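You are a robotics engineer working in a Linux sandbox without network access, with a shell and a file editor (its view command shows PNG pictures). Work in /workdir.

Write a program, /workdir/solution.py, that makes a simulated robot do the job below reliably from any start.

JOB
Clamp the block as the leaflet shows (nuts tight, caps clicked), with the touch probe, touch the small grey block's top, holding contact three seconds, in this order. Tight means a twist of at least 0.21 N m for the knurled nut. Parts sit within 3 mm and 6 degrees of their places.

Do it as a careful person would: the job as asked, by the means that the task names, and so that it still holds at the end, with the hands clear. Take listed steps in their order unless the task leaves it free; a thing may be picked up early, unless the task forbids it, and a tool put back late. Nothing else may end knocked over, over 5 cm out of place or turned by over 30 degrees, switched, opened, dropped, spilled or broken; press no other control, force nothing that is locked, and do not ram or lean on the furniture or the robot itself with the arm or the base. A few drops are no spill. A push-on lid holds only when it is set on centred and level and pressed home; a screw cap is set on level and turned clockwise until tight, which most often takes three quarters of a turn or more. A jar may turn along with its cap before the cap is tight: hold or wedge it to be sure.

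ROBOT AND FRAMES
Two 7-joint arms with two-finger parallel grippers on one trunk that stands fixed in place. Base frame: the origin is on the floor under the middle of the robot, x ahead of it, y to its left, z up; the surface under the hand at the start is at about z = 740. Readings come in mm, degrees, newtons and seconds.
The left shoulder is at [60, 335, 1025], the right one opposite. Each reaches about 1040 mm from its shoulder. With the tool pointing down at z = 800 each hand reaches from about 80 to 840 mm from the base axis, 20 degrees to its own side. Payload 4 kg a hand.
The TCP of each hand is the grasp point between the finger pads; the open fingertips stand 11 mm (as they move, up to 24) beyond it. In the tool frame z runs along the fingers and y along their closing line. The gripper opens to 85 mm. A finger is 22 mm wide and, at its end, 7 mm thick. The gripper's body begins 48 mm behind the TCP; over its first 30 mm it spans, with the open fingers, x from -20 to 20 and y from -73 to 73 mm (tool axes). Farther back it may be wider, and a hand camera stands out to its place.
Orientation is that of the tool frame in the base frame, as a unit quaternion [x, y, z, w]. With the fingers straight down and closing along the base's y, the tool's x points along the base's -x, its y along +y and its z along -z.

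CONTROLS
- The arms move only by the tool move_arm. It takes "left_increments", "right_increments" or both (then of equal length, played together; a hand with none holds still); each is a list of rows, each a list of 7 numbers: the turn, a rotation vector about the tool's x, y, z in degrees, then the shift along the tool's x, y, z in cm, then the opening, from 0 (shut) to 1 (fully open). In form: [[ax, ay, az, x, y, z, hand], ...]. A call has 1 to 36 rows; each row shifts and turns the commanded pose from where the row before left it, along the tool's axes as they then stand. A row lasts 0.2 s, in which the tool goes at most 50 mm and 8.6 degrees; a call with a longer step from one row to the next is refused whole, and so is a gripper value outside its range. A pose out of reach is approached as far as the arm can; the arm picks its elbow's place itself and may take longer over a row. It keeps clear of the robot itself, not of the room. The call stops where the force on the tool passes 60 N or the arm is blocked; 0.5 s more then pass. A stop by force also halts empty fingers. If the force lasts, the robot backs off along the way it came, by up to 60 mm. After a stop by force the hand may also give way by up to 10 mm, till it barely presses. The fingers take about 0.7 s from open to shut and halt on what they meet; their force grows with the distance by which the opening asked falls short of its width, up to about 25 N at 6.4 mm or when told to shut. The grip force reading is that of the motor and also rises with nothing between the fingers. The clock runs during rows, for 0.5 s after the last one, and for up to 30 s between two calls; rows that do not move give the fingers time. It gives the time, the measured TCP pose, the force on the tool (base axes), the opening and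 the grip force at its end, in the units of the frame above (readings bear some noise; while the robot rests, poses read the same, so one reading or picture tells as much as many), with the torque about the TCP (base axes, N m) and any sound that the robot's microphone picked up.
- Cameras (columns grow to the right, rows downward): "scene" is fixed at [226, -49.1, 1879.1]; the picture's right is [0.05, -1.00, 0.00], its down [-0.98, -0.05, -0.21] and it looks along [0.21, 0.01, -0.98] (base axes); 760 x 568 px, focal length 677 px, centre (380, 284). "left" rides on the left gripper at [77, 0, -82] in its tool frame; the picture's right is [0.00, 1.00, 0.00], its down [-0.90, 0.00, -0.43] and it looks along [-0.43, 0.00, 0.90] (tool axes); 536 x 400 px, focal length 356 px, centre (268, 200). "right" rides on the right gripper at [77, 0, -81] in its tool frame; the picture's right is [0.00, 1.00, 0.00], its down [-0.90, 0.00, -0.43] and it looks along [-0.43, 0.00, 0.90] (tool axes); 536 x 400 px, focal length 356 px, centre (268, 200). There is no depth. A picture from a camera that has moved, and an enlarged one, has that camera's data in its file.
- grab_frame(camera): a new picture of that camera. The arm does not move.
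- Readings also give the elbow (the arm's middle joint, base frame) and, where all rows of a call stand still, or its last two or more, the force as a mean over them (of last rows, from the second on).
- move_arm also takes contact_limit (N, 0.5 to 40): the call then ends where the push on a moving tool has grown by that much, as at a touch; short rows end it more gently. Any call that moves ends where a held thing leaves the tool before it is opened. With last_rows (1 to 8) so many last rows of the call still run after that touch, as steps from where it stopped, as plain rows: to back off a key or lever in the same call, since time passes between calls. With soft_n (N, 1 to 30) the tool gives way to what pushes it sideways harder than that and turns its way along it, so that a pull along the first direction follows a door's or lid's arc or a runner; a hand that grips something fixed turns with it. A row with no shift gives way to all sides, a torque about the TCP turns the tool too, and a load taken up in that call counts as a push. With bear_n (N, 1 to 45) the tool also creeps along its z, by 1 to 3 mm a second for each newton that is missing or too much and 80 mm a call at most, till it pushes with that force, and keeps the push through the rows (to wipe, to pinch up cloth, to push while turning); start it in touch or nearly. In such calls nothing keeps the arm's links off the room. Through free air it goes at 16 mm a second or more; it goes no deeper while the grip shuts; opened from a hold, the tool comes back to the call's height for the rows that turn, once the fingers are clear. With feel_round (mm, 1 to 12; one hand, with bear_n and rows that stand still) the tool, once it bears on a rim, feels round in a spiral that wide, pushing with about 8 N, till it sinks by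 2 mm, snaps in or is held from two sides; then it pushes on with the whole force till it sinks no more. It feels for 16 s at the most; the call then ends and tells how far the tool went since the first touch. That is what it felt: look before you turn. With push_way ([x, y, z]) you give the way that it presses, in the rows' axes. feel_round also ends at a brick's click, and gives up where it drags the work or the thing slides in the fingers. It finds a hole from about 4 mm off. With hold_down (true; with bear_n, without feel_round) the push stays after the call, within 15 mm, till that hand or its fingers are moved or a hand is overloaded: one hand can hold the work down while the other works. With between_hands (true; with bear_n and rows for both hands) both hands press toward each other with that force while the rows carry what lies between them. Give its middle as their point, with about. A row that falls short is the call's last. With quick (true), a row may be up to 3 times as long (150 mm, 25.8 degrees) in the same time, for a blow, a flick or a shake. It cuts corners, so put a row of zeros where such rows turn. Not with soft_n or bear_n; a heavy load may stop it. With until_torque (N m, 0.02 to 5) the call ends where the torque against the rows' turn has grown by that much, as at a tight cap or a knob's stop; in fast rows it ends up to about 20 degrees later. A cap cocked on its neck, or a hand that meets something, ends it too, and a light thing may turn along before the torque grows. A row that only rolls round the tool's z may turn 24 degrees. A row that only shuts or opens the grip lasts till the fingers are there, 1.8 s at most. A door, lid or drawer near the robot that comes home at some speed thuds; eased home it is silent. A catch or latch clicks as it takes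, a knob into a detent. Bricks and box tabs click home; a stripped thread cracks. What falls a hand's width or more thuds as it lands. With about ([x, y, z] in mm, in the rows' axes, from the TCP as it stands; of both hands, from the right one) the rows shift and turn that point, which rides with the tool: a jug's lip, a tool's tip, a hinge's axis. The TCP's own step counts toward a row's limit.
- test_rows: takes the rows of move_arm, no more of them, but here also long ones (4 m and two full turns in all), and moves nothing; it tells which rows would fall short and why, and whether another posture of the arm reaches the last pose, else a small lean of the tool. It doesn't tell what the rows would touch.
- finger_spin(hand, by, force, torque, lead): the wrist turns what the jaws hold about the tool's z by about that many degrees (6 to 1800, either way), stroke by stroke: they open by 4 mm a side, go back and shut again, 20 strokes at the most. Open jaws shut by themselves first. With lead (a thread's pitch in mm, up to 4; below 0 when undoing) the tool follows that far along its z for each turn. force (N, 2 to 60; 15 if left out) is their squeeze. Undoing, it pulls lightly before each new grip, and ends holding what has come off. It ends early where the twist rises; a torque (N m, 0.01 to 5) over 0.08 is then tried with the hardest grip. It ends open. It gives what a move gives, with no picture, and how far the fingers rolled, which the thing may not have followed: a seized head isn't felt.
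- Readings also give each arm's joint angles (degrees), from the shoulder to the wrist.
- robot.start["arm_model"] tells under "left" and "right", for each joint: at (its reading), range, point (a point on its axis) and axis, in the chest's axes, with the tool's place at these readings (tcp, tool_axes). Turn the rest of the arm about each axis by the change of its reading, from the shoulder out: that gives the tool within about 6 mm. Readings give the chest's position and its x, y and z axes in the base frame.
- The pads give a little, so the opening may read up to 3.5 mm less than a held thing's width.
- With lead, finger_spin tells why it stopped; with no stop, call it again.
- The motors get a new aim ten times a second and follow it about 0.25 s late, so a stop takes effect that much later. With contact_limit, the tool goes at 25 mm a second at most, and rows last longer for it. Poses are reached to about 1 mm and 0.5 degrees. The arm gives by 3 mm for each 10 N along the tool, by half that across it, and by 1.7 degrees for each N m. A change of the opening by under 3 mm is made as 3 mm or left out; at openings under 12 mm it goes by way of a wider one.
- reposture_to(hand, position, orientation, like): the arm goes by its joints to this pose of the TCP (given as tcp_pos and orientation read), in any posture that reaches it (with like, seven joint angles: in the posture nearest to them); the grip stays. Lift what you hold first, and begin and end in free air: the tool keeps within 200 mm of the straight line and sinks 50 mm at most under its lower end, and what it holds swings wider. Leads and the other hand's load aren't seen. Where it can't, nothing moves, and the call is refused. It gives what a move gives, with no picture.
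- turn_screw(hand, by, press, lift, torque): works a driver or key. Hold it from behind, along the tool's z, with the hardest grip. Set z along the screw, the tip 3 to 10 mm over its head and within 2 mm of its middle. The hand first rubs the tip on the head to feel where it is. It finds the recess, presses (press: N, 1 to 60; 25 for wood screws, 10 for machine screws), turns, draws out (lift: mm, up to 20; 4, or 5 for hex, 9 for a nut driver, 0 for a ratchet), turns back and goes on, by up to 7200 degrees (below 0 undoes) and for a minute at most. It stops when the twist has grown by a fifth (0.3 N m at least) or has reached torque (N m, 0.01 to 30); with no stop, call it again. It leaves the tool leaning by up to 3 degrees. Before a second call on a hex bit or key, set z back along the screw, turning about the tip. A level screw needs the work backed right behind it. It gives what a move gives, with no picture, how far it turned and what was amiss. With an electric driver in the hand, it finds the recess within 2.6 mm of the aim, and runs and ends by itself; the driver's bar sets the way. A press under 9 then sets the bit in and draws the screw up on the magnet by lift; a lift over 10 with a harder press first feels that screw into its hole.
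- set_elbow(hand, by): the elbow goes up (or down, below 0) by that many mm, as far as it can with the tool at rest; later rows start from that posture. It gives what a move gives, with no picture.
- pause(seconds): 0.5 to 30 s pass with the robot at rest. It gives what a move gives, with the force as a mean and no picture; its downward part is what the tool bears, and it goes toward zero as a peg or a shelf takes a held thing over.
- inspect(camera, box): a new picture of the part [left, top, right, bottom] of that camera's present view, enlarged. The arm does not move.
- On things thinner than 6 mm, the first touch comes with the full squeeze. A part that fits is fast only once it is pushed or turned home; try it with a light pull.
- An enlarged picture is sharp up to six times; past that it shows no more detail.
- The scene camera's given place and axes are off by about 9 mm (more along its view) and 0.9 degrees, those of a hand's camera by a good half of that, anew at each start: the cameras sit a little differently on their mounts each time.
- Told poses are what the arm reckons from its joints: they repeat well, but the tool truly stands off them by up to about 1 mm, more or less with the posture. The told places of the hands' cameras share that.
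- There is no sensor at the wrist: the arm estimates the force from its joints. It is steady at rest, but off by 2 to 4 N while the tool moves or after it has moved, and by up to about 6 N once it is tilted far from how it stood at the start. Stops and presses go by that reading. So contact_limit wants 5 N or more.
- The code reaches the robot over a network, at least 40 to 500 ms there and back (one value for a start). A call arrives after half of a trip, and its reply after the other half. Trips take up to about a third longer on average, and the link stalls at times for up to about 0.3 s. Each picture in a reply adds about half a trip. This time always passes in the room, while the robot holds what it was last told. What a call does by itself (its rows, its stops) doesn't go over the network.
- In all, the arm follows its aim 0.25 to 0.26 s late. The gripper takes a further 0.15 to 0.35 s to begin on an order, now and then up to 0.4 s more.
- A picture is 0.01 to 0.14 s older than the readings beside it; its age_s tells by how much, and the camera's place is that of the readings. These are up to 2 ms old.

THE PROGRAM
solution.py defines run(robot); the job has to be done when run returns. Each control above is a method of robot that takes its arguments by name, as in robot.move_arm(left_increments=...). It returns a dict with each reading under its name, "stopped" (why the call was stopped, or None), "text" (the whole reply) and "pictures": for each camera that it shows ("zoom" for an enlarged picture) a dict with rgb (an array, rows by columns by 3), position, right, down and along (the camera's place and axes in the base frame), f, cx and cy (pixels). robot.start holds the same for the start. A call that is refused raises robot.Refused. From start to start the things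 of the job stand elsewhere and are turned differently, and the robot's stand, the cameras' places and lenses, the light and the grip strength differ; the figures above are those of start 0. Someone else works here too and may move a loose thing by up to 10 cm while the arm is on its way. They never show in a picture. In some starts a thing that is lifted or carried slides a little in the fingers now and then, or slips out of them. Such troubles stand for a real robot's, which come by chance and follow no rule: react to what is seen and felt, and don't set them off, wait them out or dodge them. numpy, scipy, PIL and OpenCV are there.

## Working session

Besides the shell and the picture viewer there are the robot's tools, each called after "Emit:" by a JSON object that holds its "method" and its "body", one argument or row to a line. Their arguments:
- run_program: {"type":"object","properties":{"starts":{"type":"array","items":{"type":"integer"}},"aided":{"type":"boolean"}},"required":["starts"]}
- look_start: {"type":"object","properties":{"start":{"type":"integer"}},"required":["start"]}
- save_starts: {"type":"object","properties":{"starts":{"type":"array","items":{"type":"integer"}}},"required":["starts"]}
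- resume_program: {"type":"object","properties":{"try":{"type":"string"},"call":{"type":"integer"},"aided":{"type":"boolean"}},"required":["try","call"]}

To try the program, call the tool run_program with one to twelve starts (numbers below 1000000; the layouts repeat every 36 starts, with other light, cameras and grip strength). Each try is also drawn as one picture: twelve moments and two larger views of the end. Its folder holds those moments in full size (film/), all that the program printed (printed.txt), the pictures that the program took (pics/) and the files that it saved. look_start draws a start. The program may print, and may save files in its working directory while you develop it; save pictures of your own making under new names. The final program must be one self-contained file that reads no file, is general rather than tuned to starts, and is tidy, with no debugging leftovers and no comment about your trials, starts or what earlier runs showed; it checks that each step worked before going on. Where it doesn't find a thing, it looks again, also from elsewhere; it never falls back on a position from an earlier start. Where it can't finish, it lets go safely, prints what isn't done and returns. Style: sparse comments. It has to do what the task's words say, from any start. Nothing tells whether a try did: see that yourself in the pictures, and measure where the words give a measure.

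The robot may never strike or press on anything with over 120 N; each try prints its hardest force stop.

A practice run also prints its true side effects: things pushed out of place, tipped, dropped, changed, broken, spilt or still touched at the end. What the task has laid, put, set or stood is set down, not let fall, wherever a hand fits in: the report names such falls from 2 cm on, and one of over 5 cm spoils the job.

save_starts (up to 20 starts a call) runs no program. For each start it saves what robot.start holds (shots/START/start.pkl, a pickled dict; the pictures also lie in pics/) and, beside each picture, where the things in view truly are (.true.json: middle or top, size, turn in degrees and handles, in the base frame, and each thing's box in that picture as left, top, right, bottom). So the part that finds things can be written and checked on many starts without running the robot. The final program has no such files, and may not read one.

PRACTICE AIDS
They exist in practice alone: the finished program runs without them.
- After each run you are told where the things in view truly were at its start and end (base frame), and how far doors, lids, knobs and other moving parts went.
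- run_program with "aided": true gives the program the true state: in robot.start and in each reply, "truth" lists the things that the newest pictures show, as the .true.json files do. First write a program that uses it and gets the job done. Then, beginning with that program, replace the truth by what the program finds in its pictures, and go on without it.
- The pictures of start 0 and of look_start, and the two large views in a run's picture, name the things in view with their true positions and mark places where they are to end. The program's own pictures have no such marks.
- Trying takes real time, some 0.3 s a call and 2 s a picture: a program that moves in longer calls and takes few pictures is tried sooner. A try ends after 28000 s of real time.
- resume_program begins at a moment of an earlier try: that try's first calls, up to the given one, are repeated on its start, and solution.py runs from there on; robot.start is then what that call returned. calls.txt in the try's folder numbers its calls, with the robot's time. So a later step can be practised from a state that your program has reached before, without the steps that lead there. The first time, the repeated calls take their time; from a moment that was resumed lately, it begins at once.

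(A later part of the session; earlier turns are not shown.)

```bash
cd /workdir && cat src/h_arm.py
```

```text
# ---------------------------------------------------------------- arms

class Mishap(Exception):
    """A step did not go as meant; the work can go on from a new look."""


class Chain:
    """An arm as shoulder, elbow and wrist, with the elbow straight up.

    Its angles are the wrist's bearing, the bends of shoulder and elbow, and the wrist's twist, bend and roll.
    """

    def __init__(self, start, side):
        model = start["arm_model"][side]
        shoulder, elbow, wrist = np.array(model["point"])[[1, 3, 5]]
        links = np.array([elbow - shoulder, wrist - elbow, model["tcp"] - wrist])
        axes = np.array(model["axis"])
        self.shoulder = apply(pose(start["chest position"], np.array(start["chest axes"]).T), shoulder)
        self.upper, self.fore, self.hand = np.linalg.norm(links, axis=1)
        self.signs = np.sign([axes[0, 2], 1, 1, axes[4] @ links[1], 1, axes[6] @ links[2]])

    def angles(self, tools):
        tools = np.reshape(tools, (-1, 4, 4))
        wrist = tools[:, :3, 3] - self.hand * tools[:, :3, 2] - self.shoulder
        reach, bearing = np.linalg.norm(wrist, axis=1), np.arctan2(wrist[:, 1], wrist[:, 0])
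        bend = np.arccos(np.clip((reach ** 2 - self.upper ** 2 - self.fore ** 2) / (2 * self.upper * self.fore), -1, 1))
        lean = np.arccos(wrist[:, 2] / reach) - np.arctan2(self.fore * np.sin(bend), self.upper + self.fore * np.cos(bend))
        rot = Rotation.from_euler("ZY", np.c_[bearing, lean + bend]).inv().as_matrix() @ tools[:, :3, :3]
        return np.degrees(np.c_[bearing, lean, bend, np.arctan2(rot[:, 1, 2], rot[:, 0, 2]),
                                np.arccos(np.clip(rot[:, 2, 2], -1, 1)), np.arctan2(-rot[:, 2, 1], rot[:, 2, 0])])

    def joints(self, tool):
        return np.insert(self.angles(tool)[0] * self.signs, 2, 0)

    def strain(self, tools):
        """How awkward each pose is for the arm; infinite where it is out of reach."""
        angles, inward = self.angles(tools), -np.sign(self.shoulder[1])
        elbow, twist, bend, roll = np.abs(angles[:, 2:]).T
        across = inward * np.reshape(tools, (-1, 4, 4))[:, 1, 3]
        within = ((inward * angles[:, 0] < 80) & (elbow > 13) & (elbow < 135) & (twist < 115) & (bend > 12) & (bend < 108)
                  & (roll < 152) & (across < 240))
        return np.where(within, 2 * ramp(elbow, 35, 13) + 2 * ramp(bend, 30, 12) + ramp(twist, 45, 115)
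                        + (roll / 120) ** 2 + 3 * ramp(across, 80, 240), np.inf)

    @staticmethod
    def turning(first, last, shares):
        """The tool's rotations on the way between two sets of angles."""
        a = first + np.outer(shares, last - first)
        rot = Rotation.from_euler("ZY", np.c_[a[:, 0], a[:, 1] + a[:, 2]], degrees=True)
        return (rot * Rotation.from_euler("ZYZ", a[:, 3:] + [0, 0, 180], degrees=True)).as_matrix()


def waypoints(start, targets, step, degrees):
    path = [start]
    for target in targets:
        origin = path[-1]
        distance, rotation = apart(origin, target)
        count = max(1, int(np.ceil(max(distance / step, rotation / degrees))))
        path += [blend(origin, target, (i + 1) / count) for i in range(count)]
    return path


def looking(point, distance, yaw=0.0, lean=0.0):
    """The tool pose whose camera sees point from that distance, leaning toward the heading yaw."""
    rot = turn(Z, yaw) @ turn(Y, lean - CAMERA_TILT) @ downward(0) @ MOUNT[:3, :3]
    return pose(point - distance * rot[:, 2], rot) @ inverse(MOUNT)


class Arm:
    """One arm with its hand camera. Its poses are given in the frame that its pictures agree on."""

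    def __init__(self, robot, side):
        self.robot, self.side = robot, side
        self.sign = 1 if side == "left" else -1
        self.chain = Chain(robot.start, side)
        self.lens = robot.start["pictures"][side]
        self.fix, self.shift, self.offsets = np.eye(4), np.zeros(3), []
        self.mat = mat_tone(self.lens["rgb"])
        self.read(robot.start)
        self.resync()
        self.opening = min(self.gap, FULL_GAP)
        self.settled, self.missed, self.load, self.heard = True, (0, 0), None, ""

    def read(self, reply):
        def get(name):
            return np.array(reply[f"{self.side}_{name}"], float)
        self.reply = reply
        self.told = pose(get("tcp_pos"), Rotation.from_quat(get("orientation")).as_matrix())
        self.force, self.torque, self.gap = get("contact_force"), get("ft_torque"), float(get("finger_gap"))

    def send(self, control, **options):
        """Runs a control; returns why it was stopped, or None."""
        try:
            self.read(getattr(self.robot, control)(**options))
        except self.robot.Refused as refusal:
            raise Mishap(f"{control} was refused: {refusal}")
        self.heard += "".join(line for line in self.reply["text"].splitlines() if line.startswith("heard"))
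        return self.reply["stopped"]

    def call(self, control, **options):
        """Runs a control that leaves the arm wherever it ends."""
        stopped = self.send(control, hand=self.side, **options)
        self.resync()
        return stopped

    def bearing(self, seconds):
        """The mean upward force on the tool over a time at rest."""
        self.send("pause", seconds=seconds)
        return self.force[2]

    def angles(self):
        """The chain's angles, with the wrist's roll counted as far as it is truly wound."""
        angles, roll = self.chain.angles(self.aim)[0], self.reply[f"{self.side}_joint angles"][6] * self.chain.signs[5]
        return np.r_[angles[:5], roll + wrap(angles[5] - roll)]

    @property
    def offset(self):
        return self.shift + (np.mean(self.offsets[-30:], 0) if self.offsets else 0)

    @property
    def now(self):
        return shifted(self.told, self.offset)

    @property
    def aim(self):
        return shifted(self.told_aim, self.offset)

    def resync(self):
        self.told_aim = self.told.copy()

    def on_track(self):
        return self.missed[0] < 6 and self.missed[1] < 1.5

    def glide(self, *targets, step=45.0, degrees=8.0, gap=None, rest=0, **options):
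        """Moves in straight lines through targets; returns why it was stopped, or None."""
        if gap is not None:
            self.opening = float(np.clip(gap, 0, FULL_GAP))
        path = waypoints(self.aim, targets or [self.aim], step, degrees)
        path += [path[-1]] * rest
        steps = [inverse(a) @ b for a, b in zip(path, path[1:])]
        rows = [[*map(float, to_rotvec(m[:3, :3])), *map(float, m[:3, 3] / 10), self.opening / FULL_GAP] for m in steps]
        self.settled = rest > 0 or not targets
        for first in range(0, len(rows), 36):
            stopped = self.send("move_arm", **{f"{self.side}_increments": rows[first:first + 36]}, **options)
            self.told_aim = shifted(path[min(first + 36, len(rows))], -self.offset)
            if self.load and (self.gap < EMPTY_GAP or "left the tool" in (stopped or "")):
                self.resync()
                raise Mishap(f"{self.load.shape.name}: slipped out of the hand")
            if stopped:
                self.resync()
                return stopped
        if "bear_n" in options:
            self.resync()
        elif rest and not options:
            self.missed = apart(self.told, self.told_aim)
            self.told_aim = blend(self.told_aim, self.told, 0.7 if self.on_track() else 1.0)
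        return None

    def reposture(self, target):
        told = shifted(target, -self.offset)
        self.call("reposture_to", position=told[:3, 3].tolist(), like=self.chain.joints(target).tolist(),
                  orientation=Rotation.from_matrix(told[:3, :3]).as_quat().tolist())
        self.settled = False

    def camera(self):
        """A blank view from the hand's camera, for telling what would be seen where."""
        told = shifted(self.now, -self.shift) @ MOUNT
        blank = dict(self.lens, position=told[:3, 3], right=told[:3, 0], down=told[:3, 1], along=told[:3, 2])
        return View(blank, self.fix, self.shift)

    def look(self, point=None, radius=0.0):
        """A picture from the hand's camera, enlarged round point if one is given."""
        if not self.settled:
            self.glide()
        if point is None:
            picture = self.robot.grab_frame(camera=self.side)["pictures"][self.side]
        else:
            whole = self.camera()
            half = np.clip(radius * whole.scale(point) / whole.size[1], 1 / 12, 0.5) * whole.size
            middle = np.clip(whole.project(point), half, whole.size - half)
            box = [int(round(v)) for v in (*(middle - half), *(middle + half))]
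            picture = self.robot.inspect(camera=self.side, box=box)["pictures"]["zoom"]
        view = View(picture)
        view.gap = self.gap
        self.offsets.append((view.told @ inverse(MOUNT))[:3, 3] - self.told[:3, 3])
        return self.adopt(view)

    def adopt(self, view):
        """Gives a view what is known of this camera, and masks the fingers in it."""
        view.correct(self.fix, self.shift)
        view.mat = self.mat
        view.free[:] = 1
        strike([view], [Thing(fingers(round(view.gap, 1)), shifted(view.told @ inverse(MOUNT), self.shift))], 3)
        return view
```

```bash
cd /workdir && cat src/i_bench.py
```

```text
# ---------------------------------------------------------------- what is on the bench

STOCK = {COPPER: 1, PROBE: 1, BLOCK: 1, STRAP: 2, WASHER: 2, POST: 2, BUSH: 2, CAP: 2, NUT: 2, PIN: 4}
FAMILIES = [("copper", (COPPER,)), ("gold", (PROBE,)), ("grey", (BLOCK,)), ("blue", (STRAP,)), ("steel", (WASHER,)),
            ("red", (POST,)), ("gold", (BUSH, CAP)), ("black", (PIN, NUT))]
FAMILY = {shape: family for _, family in FAMILIES for shape in family}
COLOUR = {family: colour for colour, family in FAMILIES}
SURE = {BLOCK: 1.0, PROBE: 0.4, COPPER: 0.45, STRAP: 0.5, PIN: 0.5, CAP: 0.6}
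BOARD_LEAN = 30.0
BOARD_HEIGHT = 270.0


def vote(views, images, grid, z):
    """The mean of the images over the views that see each cell at height z."""
    total = sum(view.level(image * view.free, grid, z) for view, image in zip(views, images))
    return total / (sum(view.level(view.free, grid, z) for view in views) + 0.3)


def peaks(image, radius, count, least):
    rows, columns = np.nonzero((image >= cv2.dilate(image, disc(radius).astype(np.uint8))) & (image > least))
    order = np.argsort(-image[rows, columns])[:count]
    return list(zip(rows[order], columns[order]))


class Bench:
    """The fixture plate, the furniture, the parts that are built in and the loose ones, as the pictures show them.

    Once it is thorough, it reckons with parts that have fallen any way up.
    """

    def __init__(self, plate, views):
        self.plate = plate
        centre = plate[:2, 3]
        halves = [view.halved() for view in views]
        self.front = find_front(halves, plate)
        self.area = Grid((self.front, centre[1] - 400), centre + (330, 440), 3.0)
        self.furniture = [Thing(PLATE, plate)] + [Thing(STUD, plate @ pose((0, 2 * PITCH * way, 0))) for way in (1, -1)]
        self.boards = find_boards(halves, plate)
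        self.clutter = Relief([], Grid(self.area.low - (0, 150), centre + (360, 590), 4.0))
        self.parts, self.built, self.leads, self.thorough = [], [], [], False
        strike(views, self.boards)
        self.recognise(views, {COPPER: 1})
        self.find_furniture(views)
        self.sort_out(views)

    def sort_out(self, views):
        """Looks through views of the whole bench for the parts that are missing."""
        for view in views:
            self.mark_furniture(view)
        strike(views, self.boards + self.parts + [thing for thing in self.furniture if thing.shape is CAN])
        self.leads = []
        self.recognise(views, {shape: self.lacks(shape) for shape in STOCK})

    def lacks(self, shape):
        return STOCK[shape] - sum(thing.shape is shape for thing in self.parts + self.built)

    def around(self, point, distance, but=()):
        """The things that come within about that distance of point, seen from above."""
        return [thing for thing in self.furniture + self.built + self.parts + self.boards if thing not in but
                and np.linalg.norm((thing.middle - point)[:2]) < distance + thing.shape.radius]

    def relief(self, point, reach, step, but=()):
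        grid = Grid(point[:2] - reach, point[:2] + reach, step)
        relief = Relief(self.around(point, 1.2 * reach, but), grid)
        relief.heights = np.maximum(relief.heights, self.clutter.at(grid.points(0)))
        return relief

    def ground(self, point, but=()):
        """What a thing near point can rest on."""
        things = [thing for thing in self.around(point, 100, but) if thing.shape not in (STUD, PEG)]
        ground = Relief([thing for thing in things if thing in self.furniture], Grid(point[:2] - 120, point[:2] + 120, 1.0))
        ground.drill(self.holes())
        for thing in things:
            for piece in thing.shape.solids if thing not in self.furniture else []:
                ground.add(piece, thing.pose)
        return ground.widened(-2)

    def free_spots(self, part):
        """Two places on the bare bench with room for a part and a hand, near the middle."""
        hub = np.array([self.plate[0, 3] - 170, self.plate[1, 3] / 2, BENCH_Z])
        relief = self.relief(hub, 400, 5.0, [part])
        points = relief.grid.points(BENCH_Z)
        bare = (relief.heights < BENCH_Z + 1) & (points[..., 0] > max(self.front + 25, 270)) & (np.abs(points[..., 1] - self.plate[1, 3]) < 350)
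        room = 5 * ndimage.distance_transform_edt(np.pad(bare, 1))[1:-1, 1:-1] - part.shape.radius
        worth = np.where(room > 6, 100 + np.minimum(room, 60) - 0.15 * np.linalg.norm(points - hub, axis=2), 0)
        return [relief.grid.place(cell) for cell in peaks(worth.astype(np.float32), 10, 2, 0)]

    def find_clutter(self, views):
        """Whatever else stands about, as high as no picture shows the bare bench through it."""
        views = [view.halved() for view in views]
        strike(views, self.furniture + self.parts + self.built, 2)
        grid = self.clutter.grid
        standing = grid.points(0)[..., 0] > self.front + 15
        for z in BENCH_Z + np.arange(3, 105, 9):
            seen = sum(view.level(view.free, grid, z) for view in views)
            bare = sum(view.level(view.likeness("floor") * view.free, grid, z) for view in views)
            standing = ndimage.binary_opening(standing & (seen > 0.9) & (bare < 0.6), disc(3))
            self.clutter.heights[standing] = z + 9

    def find_furniture(self, views):
        """The racks, the probe's holder and the can, each by its size among the grey things beside the plate."""
        small = [view.halved() for view in views]
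        for shape, size, level in ((RACK, (176, 172), 8), (RAILS, (144, 128), 8), (HOLDER, (50, 50), 8), (CAN, (52, 52), 96)):
            images = [view.likeness("grey") * ~view.outline(self.furniture, 1) for view in small]
            grey = vote(small, images, self.area, BENCH_Z + level)
            for part in self.parts:
                cv2.fillConvexPoly(grey, cv2.convexHull(self.area.cell(part.corners)[:, ::-1].astype(np.int32)), 0.7)
            cells = np.round(np.array(size[::-1]) / self.area.step).astype(int)
            turns = [self.plate[:3, :3] @ turn(Z, 90 * k) for k in range(4 // shape.turns if shape.turns else 1)]
            fits = []
            for cell in peaks(1.6 * cv2.blur(grey, cells) - cv2.blur(grey, cells + 12), 8, 6, 0.1):
                point = np.r_[self.area.place(cell), BENCH_Z + shape.middle[2]]
                chosen = best_views(views, point, 0.6 * shape.radius, 4)
                if chosen and all(fit.match < 0.45 for fit in fits):
                    thing = scan(shape, chosen, point, turns, (24, 24, 0), 3.0)[0]
                    thing = refine(thing, chosen, reaches=(4, 3, 2), slack=(20, 20, 0, 0, 0, 10))
                    fits.append(judge(thing, [Witness(view, shape, thing.middle, 2) for view in chosen]))
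            for thing in sorted((fit for fit in fits if fit.match > 0.15), key=lambda fit: fit.match)[-1:]:
                self.furniture.append(thing)
                if shape is RACK:
                    self.furniture += [Thing(PEG, thing.pose @ pose(np.add(at, 18 * Z))) for at in RACK_PEGS]
                    self.furniture += [Thing(BOSS, thing.pose @ pose(np.add(at, 18 * Z))) for at in RACK_PEGS[:2]]

    def holes(self):
        racks = [thing.pose for thing in self.furniture if thing.shape is RACK]
        return [self.plate @ pose(at) for at in HOLES] + [rack @ pose(np.add(at, 18 * Z)) for rack in racks for at in RACK_HOLES]

    def mark_furniture(self, view):
        dark = [Thing(HOLE, where) for where in self.holes()] + [thing for thing in self.furniture if thing.shape is HOLDER]
        light = np.log(cv2.blur(view.light, (3, 3)) + 4) - float(view.mat.mean())
        grey = self.furniture + [thing for thing in self.built if thing.shape is BLOCK]
        view.plain = np.maximum(view.outline(grey, 1) * ramp(light, -0.55, -0.35), view.outline(dark, 1))

    def blobs(self, shape, colour, views, grid):
        """Places where a colour shows in a patch of about the shape's size, each with its strength; lines count less."""
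        images = [np.maximum(view.evidence(colour), 0) * view.behind(self.front + 3) for view in views]
        if colour == "steel":
            images = [image * ~view.outline(self.furniture[:1] + self.built, 1) for view, image in zip(views, images)]
        size = {COPPER: 14, BLOCK: 14, STRAP: 6, PROBE: 7}.get(shape, 4) / grid.step
        heights, worth = BENCH_Z + np.array([7, 14, 21, 28, 35] + [42, 49] * (shape is PROBE or bool(self.built))), []
        for z in heights:
            votes = vote(views, images, grid, z)
            if shape not in (COPPER, BLOCK, STRAP):
                lines = [cv2.morphologyEx(votes, cv2.MORPH_OPEN, np.ones(box, np.uint8)) for box in ((1, 23), (23, 1))]
                votes -= 0.6 * np.maximum(*lines)
            worth.append(cv2.GaussianBlur(votes, (0, 0), size) - 0.6 * cv2.GaussianBlur(votes, (0, 0), 3 * size))
        best, level = np.max(worth, 0), np.argmax(worth, 0)
        return [(np.r_[grid.place(cell), heights[level[cell]]], best[cell])
                for cell in peaks(best, max(2 * size, 3), 6 if shape.turns else 50, 0.04)]

    def scan_over(self, shape, views, point, ways, spread, step):
        """A scan of the places near point where the shape is neither sunk in something nor in mid-air."""
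        low, high = self.ground(point), self.relief(point, 120, 3.0).widened(shape.radius / 2)
        return scan(shape, views, point, ways, spread, step,
                    lambda at: (at[:, 2] > low.at(at) - 1) & (at[:, 2] < high.at(at) + 0.8 * shape.radius + 3))

    def outlines(self, shape, views):
        """Places on and beside the furniture where a shape's outline shows, for where its colour does not stand out."""
        ways = (tumbles if shape.turns else attitudes)(shape) if self.thorough else [np.eye(3)]
        found = []
        for top in [thing for thing in self.furniture if thing.shape in (PLATE, RACK, RAILS)]:
            half = top.shape.pieces[0].corners.max(0)
            for x, y in itertools.product(*[np.linspace(12 - end, end - 12, int(end / 32) + 2) for end in half[:2]]):
                point = apply(top.pose, (x, y, half[2] + min(shape.radius, 28)))
                chosen = best_views(views, point, 30, 3 if shape.turns else 4)
                spread = (30, 30, 48 if self.built else 24)
                found += self.scan_over(shape, chosen, point, ways, spread, 6.0 if shape.turns else 2.0)[:1] if chosen else []
        for guess in unlike(likeliest(found), 6, np.inf, shape.radius):
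            chosen = best_views(views, guess.middle, 0.6 * shape.radius, 4)
            if chosen:
                fit = self.fit_rough([guess], chosen) if shape.turns else self.fit_among([guess], chosen, 1)
                yield fit.middle, 0.05 + 2 * max(fit.match - 0.2, 0)

    def fit_among(self, guesses, views, tries, but=()):
        point, large = guesses[0].middle, guesses[0].shape.turns > 0
        return polish(guesses, views, tries, self.ground(point, but), self.around(point, 80 if large else 60, but), 6.0 if large else 4.0)

    def fit_rough(self, guesses, views):
        """The best fit of a large part from rough guesses."""
        better = [scan(guess.shape, views, guess.middle, wobbles(guess.pose[:3, :3], 9), (9, 9, 9), 3.0)[0] for guess in guesses]
        return likeliest(self.fit_among([guess], views, 1) for guess in likeliest(better)[:5])[0]

    def fit_tumbled(self, shape, views, point):
        """The best fit of a large part near point, whatever way it lies."""
        places = [point + (x, y, 10) for x in (-24, 24) for y in (-24, 24)]
        guesses = [guess for place in places for guess in self.scan_over(shape, views, place, tumbles(shape), (25, 25, 35), 5.0)[:60]]
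        return self.fit_rough(unlike(likeliest(guesses), 16, 25, 25), views)

    def fit_blob(self, shapes, views, point):
        """The best fit to a blob; of a small part, only as it stands upright."""
        chosen = best_views(views, point, 30 if shapes[0].turns else 12, 3 if shapes[0].turns else 4)
        if not chosen:
            return None
        if shapes[0].turns:
            rough = sketch(shapes[0], chosen, point)
            return self.fit_near(rough, best_views(views, rough.middle, 30, 5) or chosen)
        guesses = [scan(shape, chosen, point, [np.eye(3)], (6, 6, 8), 2.0)[0] for shape in shapes]
        fits = [self.fit_among([guess], chosen, 1) for guess in guesses if guess.score > 1.5 * guess.shape.radius]
        return max(fits, key=lambda thing: thing.score, default=None)

    def fit_near(self, guess, views):
        """The best fit of a large part that lies about as guessed, or end for end."""
        shape, axis = guess.shape, 2 if guess.shape is PROBE else 0
        ways = [rot for rot in attitudes(shape) if abs(rot[:2, axis] @ unit(guess.pose[:2, axis])) > 0.92
                and (shape is not PROBE or rot[:, 2] @ guess.pose[:3, 2] > 0)]
        return self.fit_among(scan(shape, views, guess.middle, ways, (9, 9, 9), 3.0), views, 2, [guess])

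    def fit_large(self, shape, views, point, known):
        fit = self.fit_near(known or sketch(shape, views, point), views)
        if self.thorough and (fit.match < 0.5 or shape is STRAP):
            return likeliest([fit, self.fit_tumbled(shape, views, point)])[0]
        return fit

    def fit_any_way(self, family, views, point):
        """The best fit of any of some round shapes near point, whatever way it lies."""
        small, fits = [view.around(point, 45, 1.0) for view in views], []
        blobs = self.blobs(family[0], COLOUR[family], small, Grid(point[:2] - 30, point[:2] + 33, 3.0))
        seeds = [seed for seed, _ in blobs if np.linalg.norm(seed - point) > 5
                 and all(part.distance(seed) > 3 for part in self.parts + self.built)]
        for seed in [point] + seeds[:2]:
            if all(fit.match < 0.55 for fit in fits):
                fits += [self.fit_among(scan(shape, views, seed, attitudes(shape), (4, 4, 6), 2.0), views, 4) for shape in family]
        return likeliest(fits)[0]

    def candidates(self, colour, family, views, small):
        yield from self.blobs(family[0], colour, small, self.area)
        for shape in family:
            if self.lacks(shape) and (shape in (WASHER, NUT) or self.thorough and colour not in HUES):
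                yield from self.outlines(shape, views)

    def recognise(self, views, wanted):
        """Adds what is surely there of the wanted parts and strikes it from the views; keeps other blobs as leads."""
        halves = [view.halved() for view in views]
        for colour, family in FAMILIES:
            count, known, leads = sum(wanted.get(shape, 0) for shape in family), len(self.parts), []
            if count <= 0:
                continue
            alike = [thing for thing in self.built if COLOUR[FAMILY[thing.shape]] == colour]
            own, small = ([view.without(alike) for view in group] for group in (views, halves))
            for point, strength in self.candidates(colour, family, own, small):
                if all(thing.distance(point) > 4 for thing in self.parts[known:]):
                    thing = self.fit_blob(family, own, point)
                    sure = thing and thing.match > SURE.get(thing.shape, 0.66) and self.lacks(thing.shape) > 0
                    if sure and not any(overlap(thing, other) for other in self.parts + self.built):
                        self.parts.append(thing)
                    else:
                        leads.append((strength + (max(thing.match - 0.2, 0) if thing else 0), family, point))
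                if len(self.parts) == known + count:
                    leads = []
                    break
            strike(views + halves, self.parts[known:])
            self.leads += [lead for lead in leads if all(thing.distance(lead[2]) > 4 for thing in self.parts[known:])]
        self.leads.sort(key=lambda lead: -lead[0])


def sketch(shape, views, point):
    """A first guess at a large part from a point in its coloured patch."""
    if shape is PROBE:
        fits = [scan(shape, views, point - 49 * ways[0][:, 2], ways, (4, 4, 8), 4.0)[0]
                for ways in np.reshape(attitudes(shape), (-1, 6, 3, 3))[:, ::2]]
        return likeliest(fits)[0]
    level = [rot for rot in attitudes(shape) if rot[2, 2] > 0.999]
    if shape is BLOCK:
        return scan(shape, views, np.r_[point[:2], BENCH_Z + 38], level, (40, 40, 8), 4.0)[0]
    return scan(shape, views, point, level, (28, 28, 4), 4.0)[0]


def find_front(views, plate):
    """The x at which the bench begins."""
    grid = Grid(plate[:2, 3] - (480, 250), plate[:2, 3] + (-150, 250), 3.0)
    bare = vote(views, [view.likeness("floor") for view in views], grid, BENCH_Z).mean(1)
    return grid.place((np.argmax(ndimage.minimum_filter1d(bare, 9) > 0.45) - 4, 0))[0]


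def find_boards(views, plate):
    """The boards that lean back behind the plate, from where their paper begins."""
    grid = Grid(plate[:2, 3] + (100, -700), plate[:2, 3] + (420, 750), 3.0)
    paper = vote(views, [view.likeness("paper") for view in views], grid, BENCH_Z) > 0.35
    paper = cv2.morphologyEx(paper.astype(np.uint8), cv2.MORPH_CLOSE, disc(2).astype(np.uint8))
    labels, count = ndimage.label(paper)
    boards = []
    for label in range(1, count + 1):
        mask = labels == label
        columns = np.nonzero(mask.any(0))[0]
        if mask.sum() * grid.step ** 2 < 4000 or len(columns) < 20:
            continue
        front = grid.place(np.c_[mask.argmax(0)[columns], columns])
        pairs = [(a, b) for a, b in itertools.combinations(front[::4], 2) if abs(b[0] - a[0]) < 0.3 * (b[1] - a[1])]
        edge = max((front[np.abs((front - a) @ unit((b - a)[::-1] * [1, -1])) < 4] for a, b in pairs), key=len, default=front)
        line, ends = np.polyfit(edge[:, 1], edge[:, 0], 1), edge[[0, -1], 1]
        where = pose((np.polyval(line, ends.mean()), ends.mean(), BENCH_Z), turn(Z, -np.degrees(np.arctan(line[0]))))
        depth, half = BOARD_HEIGHT * np.tan(np.radians(BOARD_LEAN)), (ends[1] - ends[0]) / 2 + 8
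        side = [(-2, 0), (depth, BOARD_HEIGHT), (depth + 60, BOARD_HEIGHT), (depth + 60, 0)]
        boards.append(Thing(Shape("board", [prism("paper", side, (-half, half))]), where))
    return boards


def overlap(one, other):
    """Whether two things take up the same room."""
    for a, b in ((one, other), (other, one)):
        points = apply(inverse(b.pose) @ a.pose, 0.8 * a.shape.faces[:, :3] + 0.2 * a.shape.middle)
        if np.mean(b.shape.distance(points) < -1) > 0.08:
            return True
    return False
```

```bash
cd /workdir && cat src/j_plan.py src/k_scout.py
```

```text
# ---------------------------------------------------------------- grips and plans

BANDS = {PIN: (15, 35, 16), POST: (15.5, 26.2, 19), BUSH: (0.5, 10.9, 17.6), WASHER: (0.4, 3.6, 22.6),
         NUT: (6, 15.4, 30.4), CAP: (0, 13, 16), PROBE: (48, 72, 25.4)}
LYING = {BLOCK: [turn(X, 105.8), turn(Y, 125.5)], STRAP: [turn(X, roll) for roll in (90, 180, 270)], COPPER: [], WASHER: []}
MARGINS = ((1, 5.0), (2.5, 2.0), (6, 0.0))
HOP_COST = 10.0
TRAVEL_Z = BENCH_Z + 80

Grip = namedtuple("Grip", "tool width cost firm", defaults=[0.0, True])
Hold = namedtuple("Hold", "cost tool opening rise")
Hop = namedtuple("Hop", "cost arm grip start pick end place")
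NO_HOP = Hop(np.inf, *[None] * 6)


def grip_at(point, depth, width, tilt=0, yaw=0, cost=0.0, roll=0):
    """A way to hold a shape: the pads close on point, which lies depth behind their tips."""
    rot = turn(Z, yaw) @ turn(X, roll) @ turn(Y, tilt) @ downward(0)
    return Grip(pose(point + rot[:, 2] * (depth - fingertip(width)), rot), width, cost)


def round_grips(shape):
    low, high, width = BANDS[shape]
    axis = np.linspace(low, high, 20)[:, None] * Z
    for tilt, height, depth in itertools.product(range(-165, 181, 15), np.linspace(low, high, 5), (2.6, 5, 8, 12)):
        grip = grip_at(height * Z, depth, width, tilt)
        x, _, z = apply(inverse(grip.tool), axis).T
        inside = np.minimum(PAD_WIDTH / 2 - np.abs(x), fingertip(width) - z)
        contact = np.mean(inside > 0) * (high - low)
        if shape is PROBE and (depth < 8 or np.abs(apply(inverse(grip.tool), shape.pieces[-1].corners)[:, 0]).min() < 23):
            continue
        if contact > min(5, 0.75 * (high - low)):
            yield grip._replace(cost=0.25 * max(min(high - low, 14) - contact, 0) + 1.3 * max(6 - inside.max(), 0))


def flat_grips(shape, width, points, depths, tilts, yaws, roll=0):
    """Grips on two opposite faces, where the pads bear well enough and the hand is clear of the shape."""
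    surface = np.concatenate([piece.face_samples(1.2)[:, :3] for piece in shape.solids])
    hand = np.r_[fingers(width + 5).edges[:, :3], BODY_POINTS[BODY_POINTS[:, 2] > -125]]
    for point, depth, tilt, yaw in itertools.product(points, depths, tilts, yaws):
        grip = grip_at(np.array(point), depth, width, tilt, yaw, roll=roll)
        x, y, z = apply(inverse(grip.tool), surface).T
        under = (np.abs(x) < PAD_WIDTH / 2) & (z < fingertip(width))
        area = 1.2 ** 2 * min(np.sum(under & (np.abs(y - side * width / 2) < 0.15)) for side in (-1, 1))
        if area > 25 and shape.distance(apply(grip.tool, hand)).min() > 1.5:
            yield grip._replace(cost=6 + 2.5 * shape.radius / area)


@lru_cache(maxsize=None)
def grips(shape):
    if shape in BANDS:
        return list(round_grips(shape))
    if shape is COPPER:
        return [grip_at((x, 0, 6), 5, 52, cost=abs(x) / 8) for x in range(-30, 31, 10)]
    if shape is STRAP:
        return [*(grip_at((x, 0, 11.8), 9.8 - abs(tilt) / 7, 22, tilt, yaw, abs(x + 4) / 8 + abs(tilt) / 10)
                  for x in (-28, -16, -4, 8) for tilt in range(-30, 31, 15) for yaw in (0, 180)),
                *flat_grips(shape, 22, [(x, 0, 6) for x in (-28, -12, 4)], (3,), range(135, 226, 15), (0, 180)),
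                *flat_grips(shape, 12, [(x, 0, 5.9) for x in (-28, -12, 0)], (3,), range(0, 360, 15), (0, 180), 90),
                *flat_grips(shape, 78, [(-7, y, 2) for y in (-6, 0, 6)], (2, 6), range(0, 360, 15), (90, 270))]
    steep = [tilt for tilt in range(-135, 136, 15) if abs(tilt) > 30]
    return [grip for yaw, width in ((0, 20), (90, 40))
            for grip in (*(grip_at(58 * Z, 27, width, tilt, yaw, yaw / 30) for tilt in range(-30, 31, 15)),
                         *flat_grips(shape, width, (24 * Z, 32 * Z, 40 * Z), (6, 12), steep, (yaw,)))]


def pinches(part):
    """Ways to take a part between the pads as it happens to lie, whatever it does when they close."""
    corners, found = part.corners - part.middle, []
    for yaw, tilt, depth in itertools.product(range(0, 360, 10), (0, -20, 20, -40, 40), (0, 3, 6)):
        across = turn(Z, yaw) @ Y
        low, high = (corners @ across).min(), (corners @ across).max()
        if high - low < 70:
            grip = grip_at(part.middle + across * (low + high) / 2, depth, round(high - low), tilt, yaw)
            found.append(Grip(inverse(part.pose) @ grip.tool, grip.width, grip.width / 3 + 6 - depth, False))
    return found


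@lru_cache(maxsize=None)
def symmetries(shape):
    """The motions that leave a shape as it was, as far as a grip can tell."""
    count = 24 if shape in BANDS else shape.turns
    rolls = [pose(rot=turn(Z, 360 * k / count)) for k in range(count)]
    flip = pose(shape.height * Z, turn(Y, 180))
    return np.array(rolls + [flip @ roll for roll in rolls if shape in (BUSH, WASHER)])


@lru_cache(maxsize=None)
def finger_points(width):
    """Points on the fingers as they close on that width from a little wider."""
    closed, opened = (fingers(gap).edges[:, :3] for gap in (width, width + 5))
    points = np.r_[closed[closed[:, 2] > fingertip(width) - 8], opened + (fingertip(width) - fingertip(width + 5)) * Z]
    near = points[:, 2] > fingertip(width) - 14
    return np.r_[points[near], points[~near][::2]]


BODY_POINTS = np.r_[HAND_BODY.edges[:, :3], HAND_BODY.faces[:, :3]]
BODY_POINTS = np.r_[BODY_POINTS[BODY_POINTS[:, 2] > -125], BODY_POINTS[BODY_POINTS[:, 2] <= -125][::4]]


def placed(tools, points):
    """The points at each of several poses."""
    return points @ tools[:, :3, :3].transpose(0, 2, 1) + tools[:, None, :3, 3]


def squared(thing):
    """The pose of a round thing rolled so that its y is level."""
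    if thing.shape not in BANDS:
        return thing.pose
    axis = thing.pose[:3, 2]
    y = unit(np.cross(Z, axis)) if abs(axis[2]) < 0.9999 else unit(np.cross(axis, X))
    return pose(thing.pose[:3, 3], np.c_[np.cross(y, axis), y, axis])


class Stance:
    """A part at rest, with the cost of each way to hold it there.

    It may be let go up to drop mm higher where the fingers lack room; with plumb only a straight grip will do.
    ways gives grips and poses of the part in place of its shape's own grips and symmetries.
    """

    def __init__(self, thing, bench, arms, but=(), drop=1.0, plumb=False, ways=None):
        self.thing, self.drop = thing, drop
        self.grips, poses = ways or (grips(thing.shape), squared(thing) @ symmetries(thing.shape))
        self.tools = poses @ np.array([grip.tool for grip in self.grips])[:, None]
        tilt = np.degrees(np.arccos(np.clip(-self.tools[..., 2, 2], -1, 1)))
        slant = np.degrees(np.arcsin(np.clip(np.abs(self.tools[..., 2, 1]), 0, 1)))
        usable = (tilt < (3 if plumb else 67)) & (slant < 32)
        raised = self.tools[usable]
        raised[:, 2, 3] = np.maximum(raised[:, 2, 3] + 60, TRAVEL_Z + 45)
        again = sum(4.0 * (np.abs(self.tools[usable][:, :3, 1] @ line) > 0.9) for line in thing.failed)
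        self.costs = {arm: np.full(usable.shape, np.inf) for arm in arms}
        for arm in arms if usable.any() else []:
            strain = np.maximum(arm.chain.strain(self.tools[usable]), arm.chain.strain(raised))
            self.costs[arm][usable] = strain + (tilt[usable] / 25) ** 2 + slant[usable] / 6 + again
        self.bench, self.but, self.rooms = bench, but, {}

    @cached_property
    def reliefs(self):
        fine, coarse = (self.bench.relief(self.thing.middle, reach, step, self.but) for reach, step in ((130, 1.0), (400, 4.0)))
        return [fine.widened(margin) for margin, _ in MARGINS], coarse.widened(8)

    def room(self, index):
        """For each roll of a grip: the cost of tight room, the room beside the fingers and the height to let go at."""
        if index not in self.rooms:
            fine, coarse = self.reliefs
            rolls = np.nonzero(np.isfinite(np.min([cost[index] for cost in self.costs.values()], 0)))[0]
            tools = self.tools[index, rolls]
            pads = placed(tools, finger_points(self.grips[index].width))
            body = 7 - coarse.above(placed(tools, BODY_POINTS))
            table = np.full((self.tools.shape[1], 3), np.inf)
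            for relief, (margin, cost) in zip(fine, MARGINS):
                spare = relief.above(pads)
                rise = np.maximum(np.maximum(0.8 - spare, body), 0)
                cost = np.where(rise <= self.drop, cost + 0.7 * rise + ramp(spare, 2.0, 0.8), np.inf)
                better = cost < table[rolls, 0]
                table[rolls[better]] = np.c_[cost, np.full(len(cost), margin), rise][better]
            self.rooms[index] = table
        return self.rooms[index]

    def hold(self, arm, index):
        room = self.room(index)
        roll = np.argmin(self.costs[arm][index] + room[:, 0])
        return Hold(self.costs[arm][index, roll] + room[roll, 0], self.tools[index, roll],
                    self.grips[index].width + 4 + 1.2 * room[roll, 1], room[roll, 2])


def best_hop(start, end, limit=np.inf):
    """The easiest way for one hand to take a part from one stance to another."""
    bounds = [(bound + start.grips[index].cost + HOP_COST, arm, index) for arm in start.costs
              for index, bound in enumerate(start.costs[arm].min(1) + end.costs[arm].min(1)) if bound < np.inf]
    best = NO_HOP
    for bound, arm, index in sorted(bounds, key=lambda entry: entry[0]):
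        if bound >= min(best.cost, limit):
            break
        pick = start.hold(arm, index)
        if pick.cost < np.inf:
            place, grip = end.hold(arm, index), start.grips[index]
            cost = pick.cost + place.cost + grip.cost + HOP_COST
            if cost < best.cost:
                best = Hop(cost, arm, grip, start.thing, pick, end.thing, place)
    return best


def resting(shape, spot, rot):
    where = pose(rot=rot)
    thing = Thing(shape, where)
    return Thing(shape, shifted(where, np.r_[spot - thing.middle[:2], BENCH_Z - thing.corners[:, 2].min()]))


def rests(bench, arms, part):
    """Stances for a part on free places of the bench."""
    shape = part.shape
    upright = range(0, 360 // shape.turns, 45) if shape.turns else [0]
    ways = [turn(Z, yaw) for yaw in upright if shape is not PROBE]
    if shape in BANDS or part.tilt > 40:
        ways += [turn(Z, yaw) @ rot for rot in LYING.get(shape, [turn(Y, 90)]) for yaw in range(0, 360, 45)]
    return [Stance(resting(shape, spot, rot), bench, arms, [part], 1.0 if shape in (PIN, PROBE, BLOCK, COPPER) else 6.0)
            for spot in bench.free_spots(part) for rot in ways]


def rests_as_held(bench, arms, part, ways):
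    """Stances for a part on free places of the bench, tilted as it is, for the given grips."""
    stances = []
    for spot in bench.free_spots(part):
        things = [resting(part.shape, spot, turn(Z, yaw) @ part.pose[:3, :3]) for yaw in range(0, 360, 30)]
        stances.append(Stance(things[0], bench, arms, [part], 15.0, ways=(ways, np.array([thing.pose for thing in things]))))
    return stances


def goal(hop):
    """The pose in which a hop leaves its part."""
    return hop.place.tool @ inverse(hop.pick.tool) @ hop.start.pose


def cheapest(hops):
    return min(hops, key=lambda hop: hop.cost, default=NO_HOP)


def plan(bench, arms, part, end):
    """The first hop of the easiest way to bring a part to a stance, with the cost of the whole way."""
    start = Stance(part, bench, arms, [part])
    best = best_hop(start, end)
    if best.cost < 2 * HOP_COST + 2:
        return best
    vias = rests(bench, arms, part)
    firsts, lasts = [best_hop(start, via) for via in vias], [best_hop(via, end) for via in vias]
    for first, last in zip(firsts, lasts):
        if first.cost + last.cost < best.cost:
            best = first._replace(cost=first.cost + last.cost)
    pairs = sorted(itertools.product(range(len(vias)), repeat=2), key=lambda pair: firsts[pair[0]].cost + lasts[pair[1]].cost)
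    for one, other in pairs:
        ends = firsts[one].cost + lasts[other].cost
        if ends + HOP_COST < best.cost:
            cost = ends + best_hop(vias[one], vias[other], best.cost - ends).cost
            if cost < best.cost:
                best = firsts[one]._replace(cost=cost)
    return best


# ---------------------------------------------------------------- moving about and looking

STATIONS = [(-70, 70, 400, 0, 5), (-190, 60, 450, 0, 25.5), (0, 0, 280, -75, 25.5), (0, 0, 280, 75, 25.5),
            (0, 0, 280, 0, -12), (70, 40, 400, 0, 0), (180, 110, 410, 0, -10), (180, 330, 410, 0, -10),
            (50, 300, 400, 0, 0), (-70, 300, 400, 0, 10), (-200, 300, 440, 0, 25.5)]
SIGHT_LINES = [turn(Z, yaw) @ turn(Y, lean) @ Z for lean, count in ((36, 12), (18, 6)) for yaw in range(0, 360, 360 // count)]
CLOSE_MATCH = {BLOCK: 0.24, PROBE: 0.3, COPPER: 0.3, STRAP: 0.32}


def hand_points(arm, gap=None):
    """Points on the hand at some opening, or as it is with its load."""
    points = np.r_[fingers(round(gap or min(arm.gap, 30))).edges[::3, :3], fingers(FULL_GAP).corners[:0 if gap else None], BODY_POINTS]
    return points if gap or not arm.load else np.r_[points, apply(arm.load.pose, arm.load.shape.edges[:, :3])]


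class Scout:
    """Both arms, one at work at a time, and what their cameras find."""

    def __init__(self, robot):
        self.arms = [Arm(robot, side) for side in SIDES]
        self.busy, self.bench, self.stale = None, None, False
        self.rounds, self.duds = 0, []

    def detour(self):
        """A shift that makes each round of the bench look from other places."""
        self.rounds += 1
        return 45 * (self.rounds > 1) * turn(Z, 137 * self.rounds) @ X

    def sky(self):
        """The lowest height for a hand on its way."""
        centre = np.array([550.0, 0, 0])
        sky = self.bench.relief(centre, 800, 8.0).widened(12) if self.bench else Relief([], Grid((0, 0), (1, 1), 1.0))
        sky.heights = np.maximum(sky.heights + 8, TRAVEL_Z)
        return sky

    def airway(self, arm, target):
        """Poses from over the hand to over target that keep above everything."""
        start, sky, points = arm.aim, self.sky(), hand_points(arm)
        first, last = arm.angles(), arm.chain.angles(target)[0]
        shares = np.linspace(0, 1, 2 + int(max(apart(start, target)[0] / 42, np.abs(last - first).max() / 7.5)))
        tools = np.array([pose(blend(start, target, share)[:3, 3], rot)
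                          for share, rot in zip(shares, arm.chain.turning(first, last, shares))])
        ways = []
        for pull in (0, 100, 200):
            way = tools.copy()
            way[:, 0, 3] -= pull * np.sin(np.pi * shares)
            heights = way[:, 2, 3] - np.minimum(sky.above(placed(way, points)), 0)
            way[:, 2, 3] = heights
            way[1:-1, 2, 3] = ndimage.maximum_filter1d(heights, 3)[1:-1]
            ways.append((pull / 2 + way[:, 2, 3].max() + 100 * np.sum(arm.chain.angles(way)[:, 2] < 8), way))
        return min(ways, key=lambda entry: entry[0])[1]

    def rise(self, arm):
        """Straight up to where the hand is free."""
        lack = -self.sky().above(apply(arm.aim, hand_points(arm)))
        if lack > 3:
            self.go(arm, shifted(arm.aim, lack * Z), step=25)

    def go(self, arm, *targets, **options):
        stopped = arm.glide(*targets, **options)
        if stopped:
            raise Mishap(f"the {arm.side} arm was stopped: {stopped}")

    def travel(self, arm, target, gap=None):
        """To target if that is in free air, else to over it."""
        if self.busy not in (None, arm):
            self.park(self.busy)
        self.busy = arm
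        self.rise(arm)
        way = self.airway(arm, target)
        self.go(arm, *way[1:], step=49, degrees=8.5, gap=gap, rest=1)
        if not arm.on_track():
            note("off track", arm.side, arm.missed, arm.reply["text"].splitlines()[-3:], arm.reply[arm.side + "_joint angles"], arm.chain.joints(way[-1]))  #dev
            self.go(arm, way[-1], rest=1)
        if not arm.on_track():
            self.go(arm, shifted(arm.aim, 60 * Z))
            arm.reposture(shifted(way[-1], 60 * Z))
            self.go(arm, way[-1], rest=1)

    def parking(self, arm):
        return looking(np.array([400, 480 * arm.sign, BENCH_Z]), 420, 0, 20)

    def park(self, arm):
        self.travel(arm, self.parking(arm))
        self.busy = None

    def tour(self, arm, centre):
        """Views of this arm's half of the bench."""
        views = []
        for x, y, distance, yaw, lean in STATIONS:
            tools = [looking(centre + (x - back, arm.sign * (y + back), 0), distance, arm.sign * yaw, lean) for back in (0, 20, 40, 60, 80)]
            for tool in [tool for tool, strain in zip(tools, arm.chain.strain(tools)) if strain < np.inf][:1]:
                self.travel(arm, tool, FULL_GAP)
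                views.append(arm.look())
        return views

    def seek_plate(self, arm, detour):
        for x, y in ((520, 80), (520, -60), (520, 220), (620, 80), (420, 80)):
            tool = looking(detour + (x, y, BENCH_Z), 420)
            if arm.chain.strain(tool) < np.inf:
                self.travel(arm, tool)
                plate, share = find_plate(arm.look())
                if share > 0.72:
                    return plate
        raise Mishap("the fixture plate was not found")

    def survey(self):
        """Finds the plate, corrects both cameras by its holes and takes in the bench."""
        for arm in self.arms:
            arm.reposture(self.parking(arm))
        detour, views = self.detour(), []
        plate = self.seek_plate(self.arms[0], detour)
        for arm in self.arms:
            own = self.tour(arm, plate[:3, 3] + detour)
            fit = calibrate(own, plate)
            if fit is None:
                raise Mishap(f"the {arm.side} camera does not make out the plate's holes")
            plate = plate if views else shifted(fit[1], (plate[2, 3] - fit[1][2, 3]) * Z)
            arm.fix, arm.shift = fit[0], plate[:3, 3] - fit[1][:3, 3]
            arm.mat = np.median([mat_tone(view.rgb) for view in own], 0)
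            views += [arm.adopt(view) for view in own]
        note("plate", plate[:3, 3], heading(plate[:3, 0]), arm.shift)  #dev
        self.bench = Bench(plate, views)
        note("survey", self.bench.parts, self.bench.furniture[3:4] + self.bench.furniture[12:])  #dev
        self.follow_leads()
        self.bench.find_clutter(views)
        return True

    def search(self):
        """Looks over the whole bench again, for things that were moved or lost."""
        bench, detour, views = self.bench, self.detour(), []
        for arm in sorted(self.arms, key=lambda arm: arm is not self.busy):
            views += self.tour(arm, bench.plate[:3, 3] + detour)
        for part in list(bench.parts):
            witnesses = [Witness(view, part.shape, part.middle, 2) for view in best_views(views, part.middle, part.shape.radius, 4)]
            if witnesses and judge(part, witnesses, bench.around(part.middle, 60, [part])).match < 0.2:
                note("gone", part)  #dev
                bench.parts.remove(part)
        known, bench.thorough = len(bench.parts), True
        bench.sort_out(views)
        note("leads", bench.parts[known:], [(round(float(l[0]), 2), l[1][0].name[-5:], l[2].round().tolist()) for l in bench.leads[:6]], show=(views, [], bench.plate[:3, 3], 250))  #dev
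        for part in bench.parts[known:]:
            self.examine(FAMILY[part.shape], part.middle, part)
        self.follow_leads()
        self.stale = False
        note("search", bench.parts, {s.name: bench.lacks(s) for s in STOCK if bench.lacks(s)})  #dev

    def follow_leads(self):
        """Examines the likeliest places for what is missing; those that were in vain before come last."""
        bench = self.bench
        for _, family in FAMILIES:
            tries = 3 + sum(bench.lacks(shape) for shape in family)
            points = [lead[2] for lead in bench.leads if lead[1] == family]
            points.sort(key=lambda point: sum(kind == family and np.linalg.norm((point - dud)[:2]) < 12 for kind, dud in self.duds))
            for point in points:
                if tries and sum(bench.lacks(shape) for shape in family) > 0 and all(part.distance(point) > 4 for part in bench.parts):
                    tries -= 1
                    if not self.examine(family, point):
                        self.duds.append((family, point))

    def vantages(self, point):
        """Tool poses that look at point from several sides, each with its arm, line of sight and worth."""
        relief, sky, found = self.bench.relief(point, 130, 3.0), self.sky(), []
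        spots = point + np.r_[9 * circle(6), [[0, 0, 0]]]
        for line in SIGHT_LINES:
            clear = np.mean(relief.above(spots[:, None] + np.arange(14, 130, 3)[:, None] * line) > 0)
            for arm, yaw, distance in itertools.product(self.arms, (-60, -30, 0, 30, 60), (270, 330)):
                camera = downward(heading(point - arm.chain.shoulder) + yaw) @ MOUNT[:3, :3]
                off = to_rotvec(swing(camera[:, 2], -line))
                rot = from_rotvec(off - unit(off) * min(np.linalg.norm(off), 17)) @ camera
                found.append((arm, pose(point + distance * line, rot) @ inverse(MOUNT), line, 12 * clear - distance / 100 - line[2] * 10))
        tools = np.array([entry[1] for entry in found])
        free = sky.above(placed(tools, np.r_[BODY_POINTS, fingers(FULL_GAP).corners])) >= 0
        strains = {arm: arm.chain.strain(tools) for arm in self.arms}
        return [(arm, tool, line, worth - strains[arm][k] / 2) for k, (arm, tool, line, worth) in enumerate(found)
                if free[k] and strains[arm][k] < np.inf]

    def close_views(self, point, radius, count=3):
        choices, views = self.vantages(point), []

        def worth(choice):
            arm, tool, line, merit = choice
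            distance, rotation = apart(arm.aim, tool)
            unlike = min([angle(line, view.eye - point) for view in views] + [50])
            return merit + unlike / 4 - max(distance / 225, rotation / 40) - 3 * (arm is not self.busy)
        for _ in range(count if choices else 0):
            arm, tool = max(choices, key=worth)[:2]
            self.travel(arm, tool, FULL_GAP)
            views.append(arm.look(point, radius))
        return views

    def examine(self, family, point, known=None):
        """Looks closely at what lies near point and enters it among the parts; None if it is none of the family."""
        bench, large = self.bench, family[0].turns > 0
        if known in bench.parts:
            bench.parts.remove(known)
        stale, self.stale = self.stale, self.stale or known is not None
        views = self.close_views(point, family[0].radius * (1.25 if known else 1.7) if large else 36)
        if not views:
            return None
        for view in views:
            bench.mark_furniture(view)
        thing = bench.fit_large(family[0], views, point, known) if large else bench.fit_any_way(family, views, point)
        note("examine", point, thing, [round(angle(view.eye - point, Z)) for view in views], show=(views, [thing], point, 80 if large else 32))  #dev
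        if thing.match < CLOSE_MATCH.get(thing.shape, 0.42) or any(overlap(thing, other) for other in bench.built):
            return None
        rivals = [part for part in bench.parts if overlap(thing, part)]
        if any(rival.examined and rival.match > thing.match for rival in rivals):
            return None
        bench.parts = [part for part in bench.parts if part not in rivals] + [thing]
        thing.examined, self.stale = True, stale
        if known and np.linalg.norm(thing.middle - known.middle) < 3:
            thing.failed = known.failed
        return thing
```

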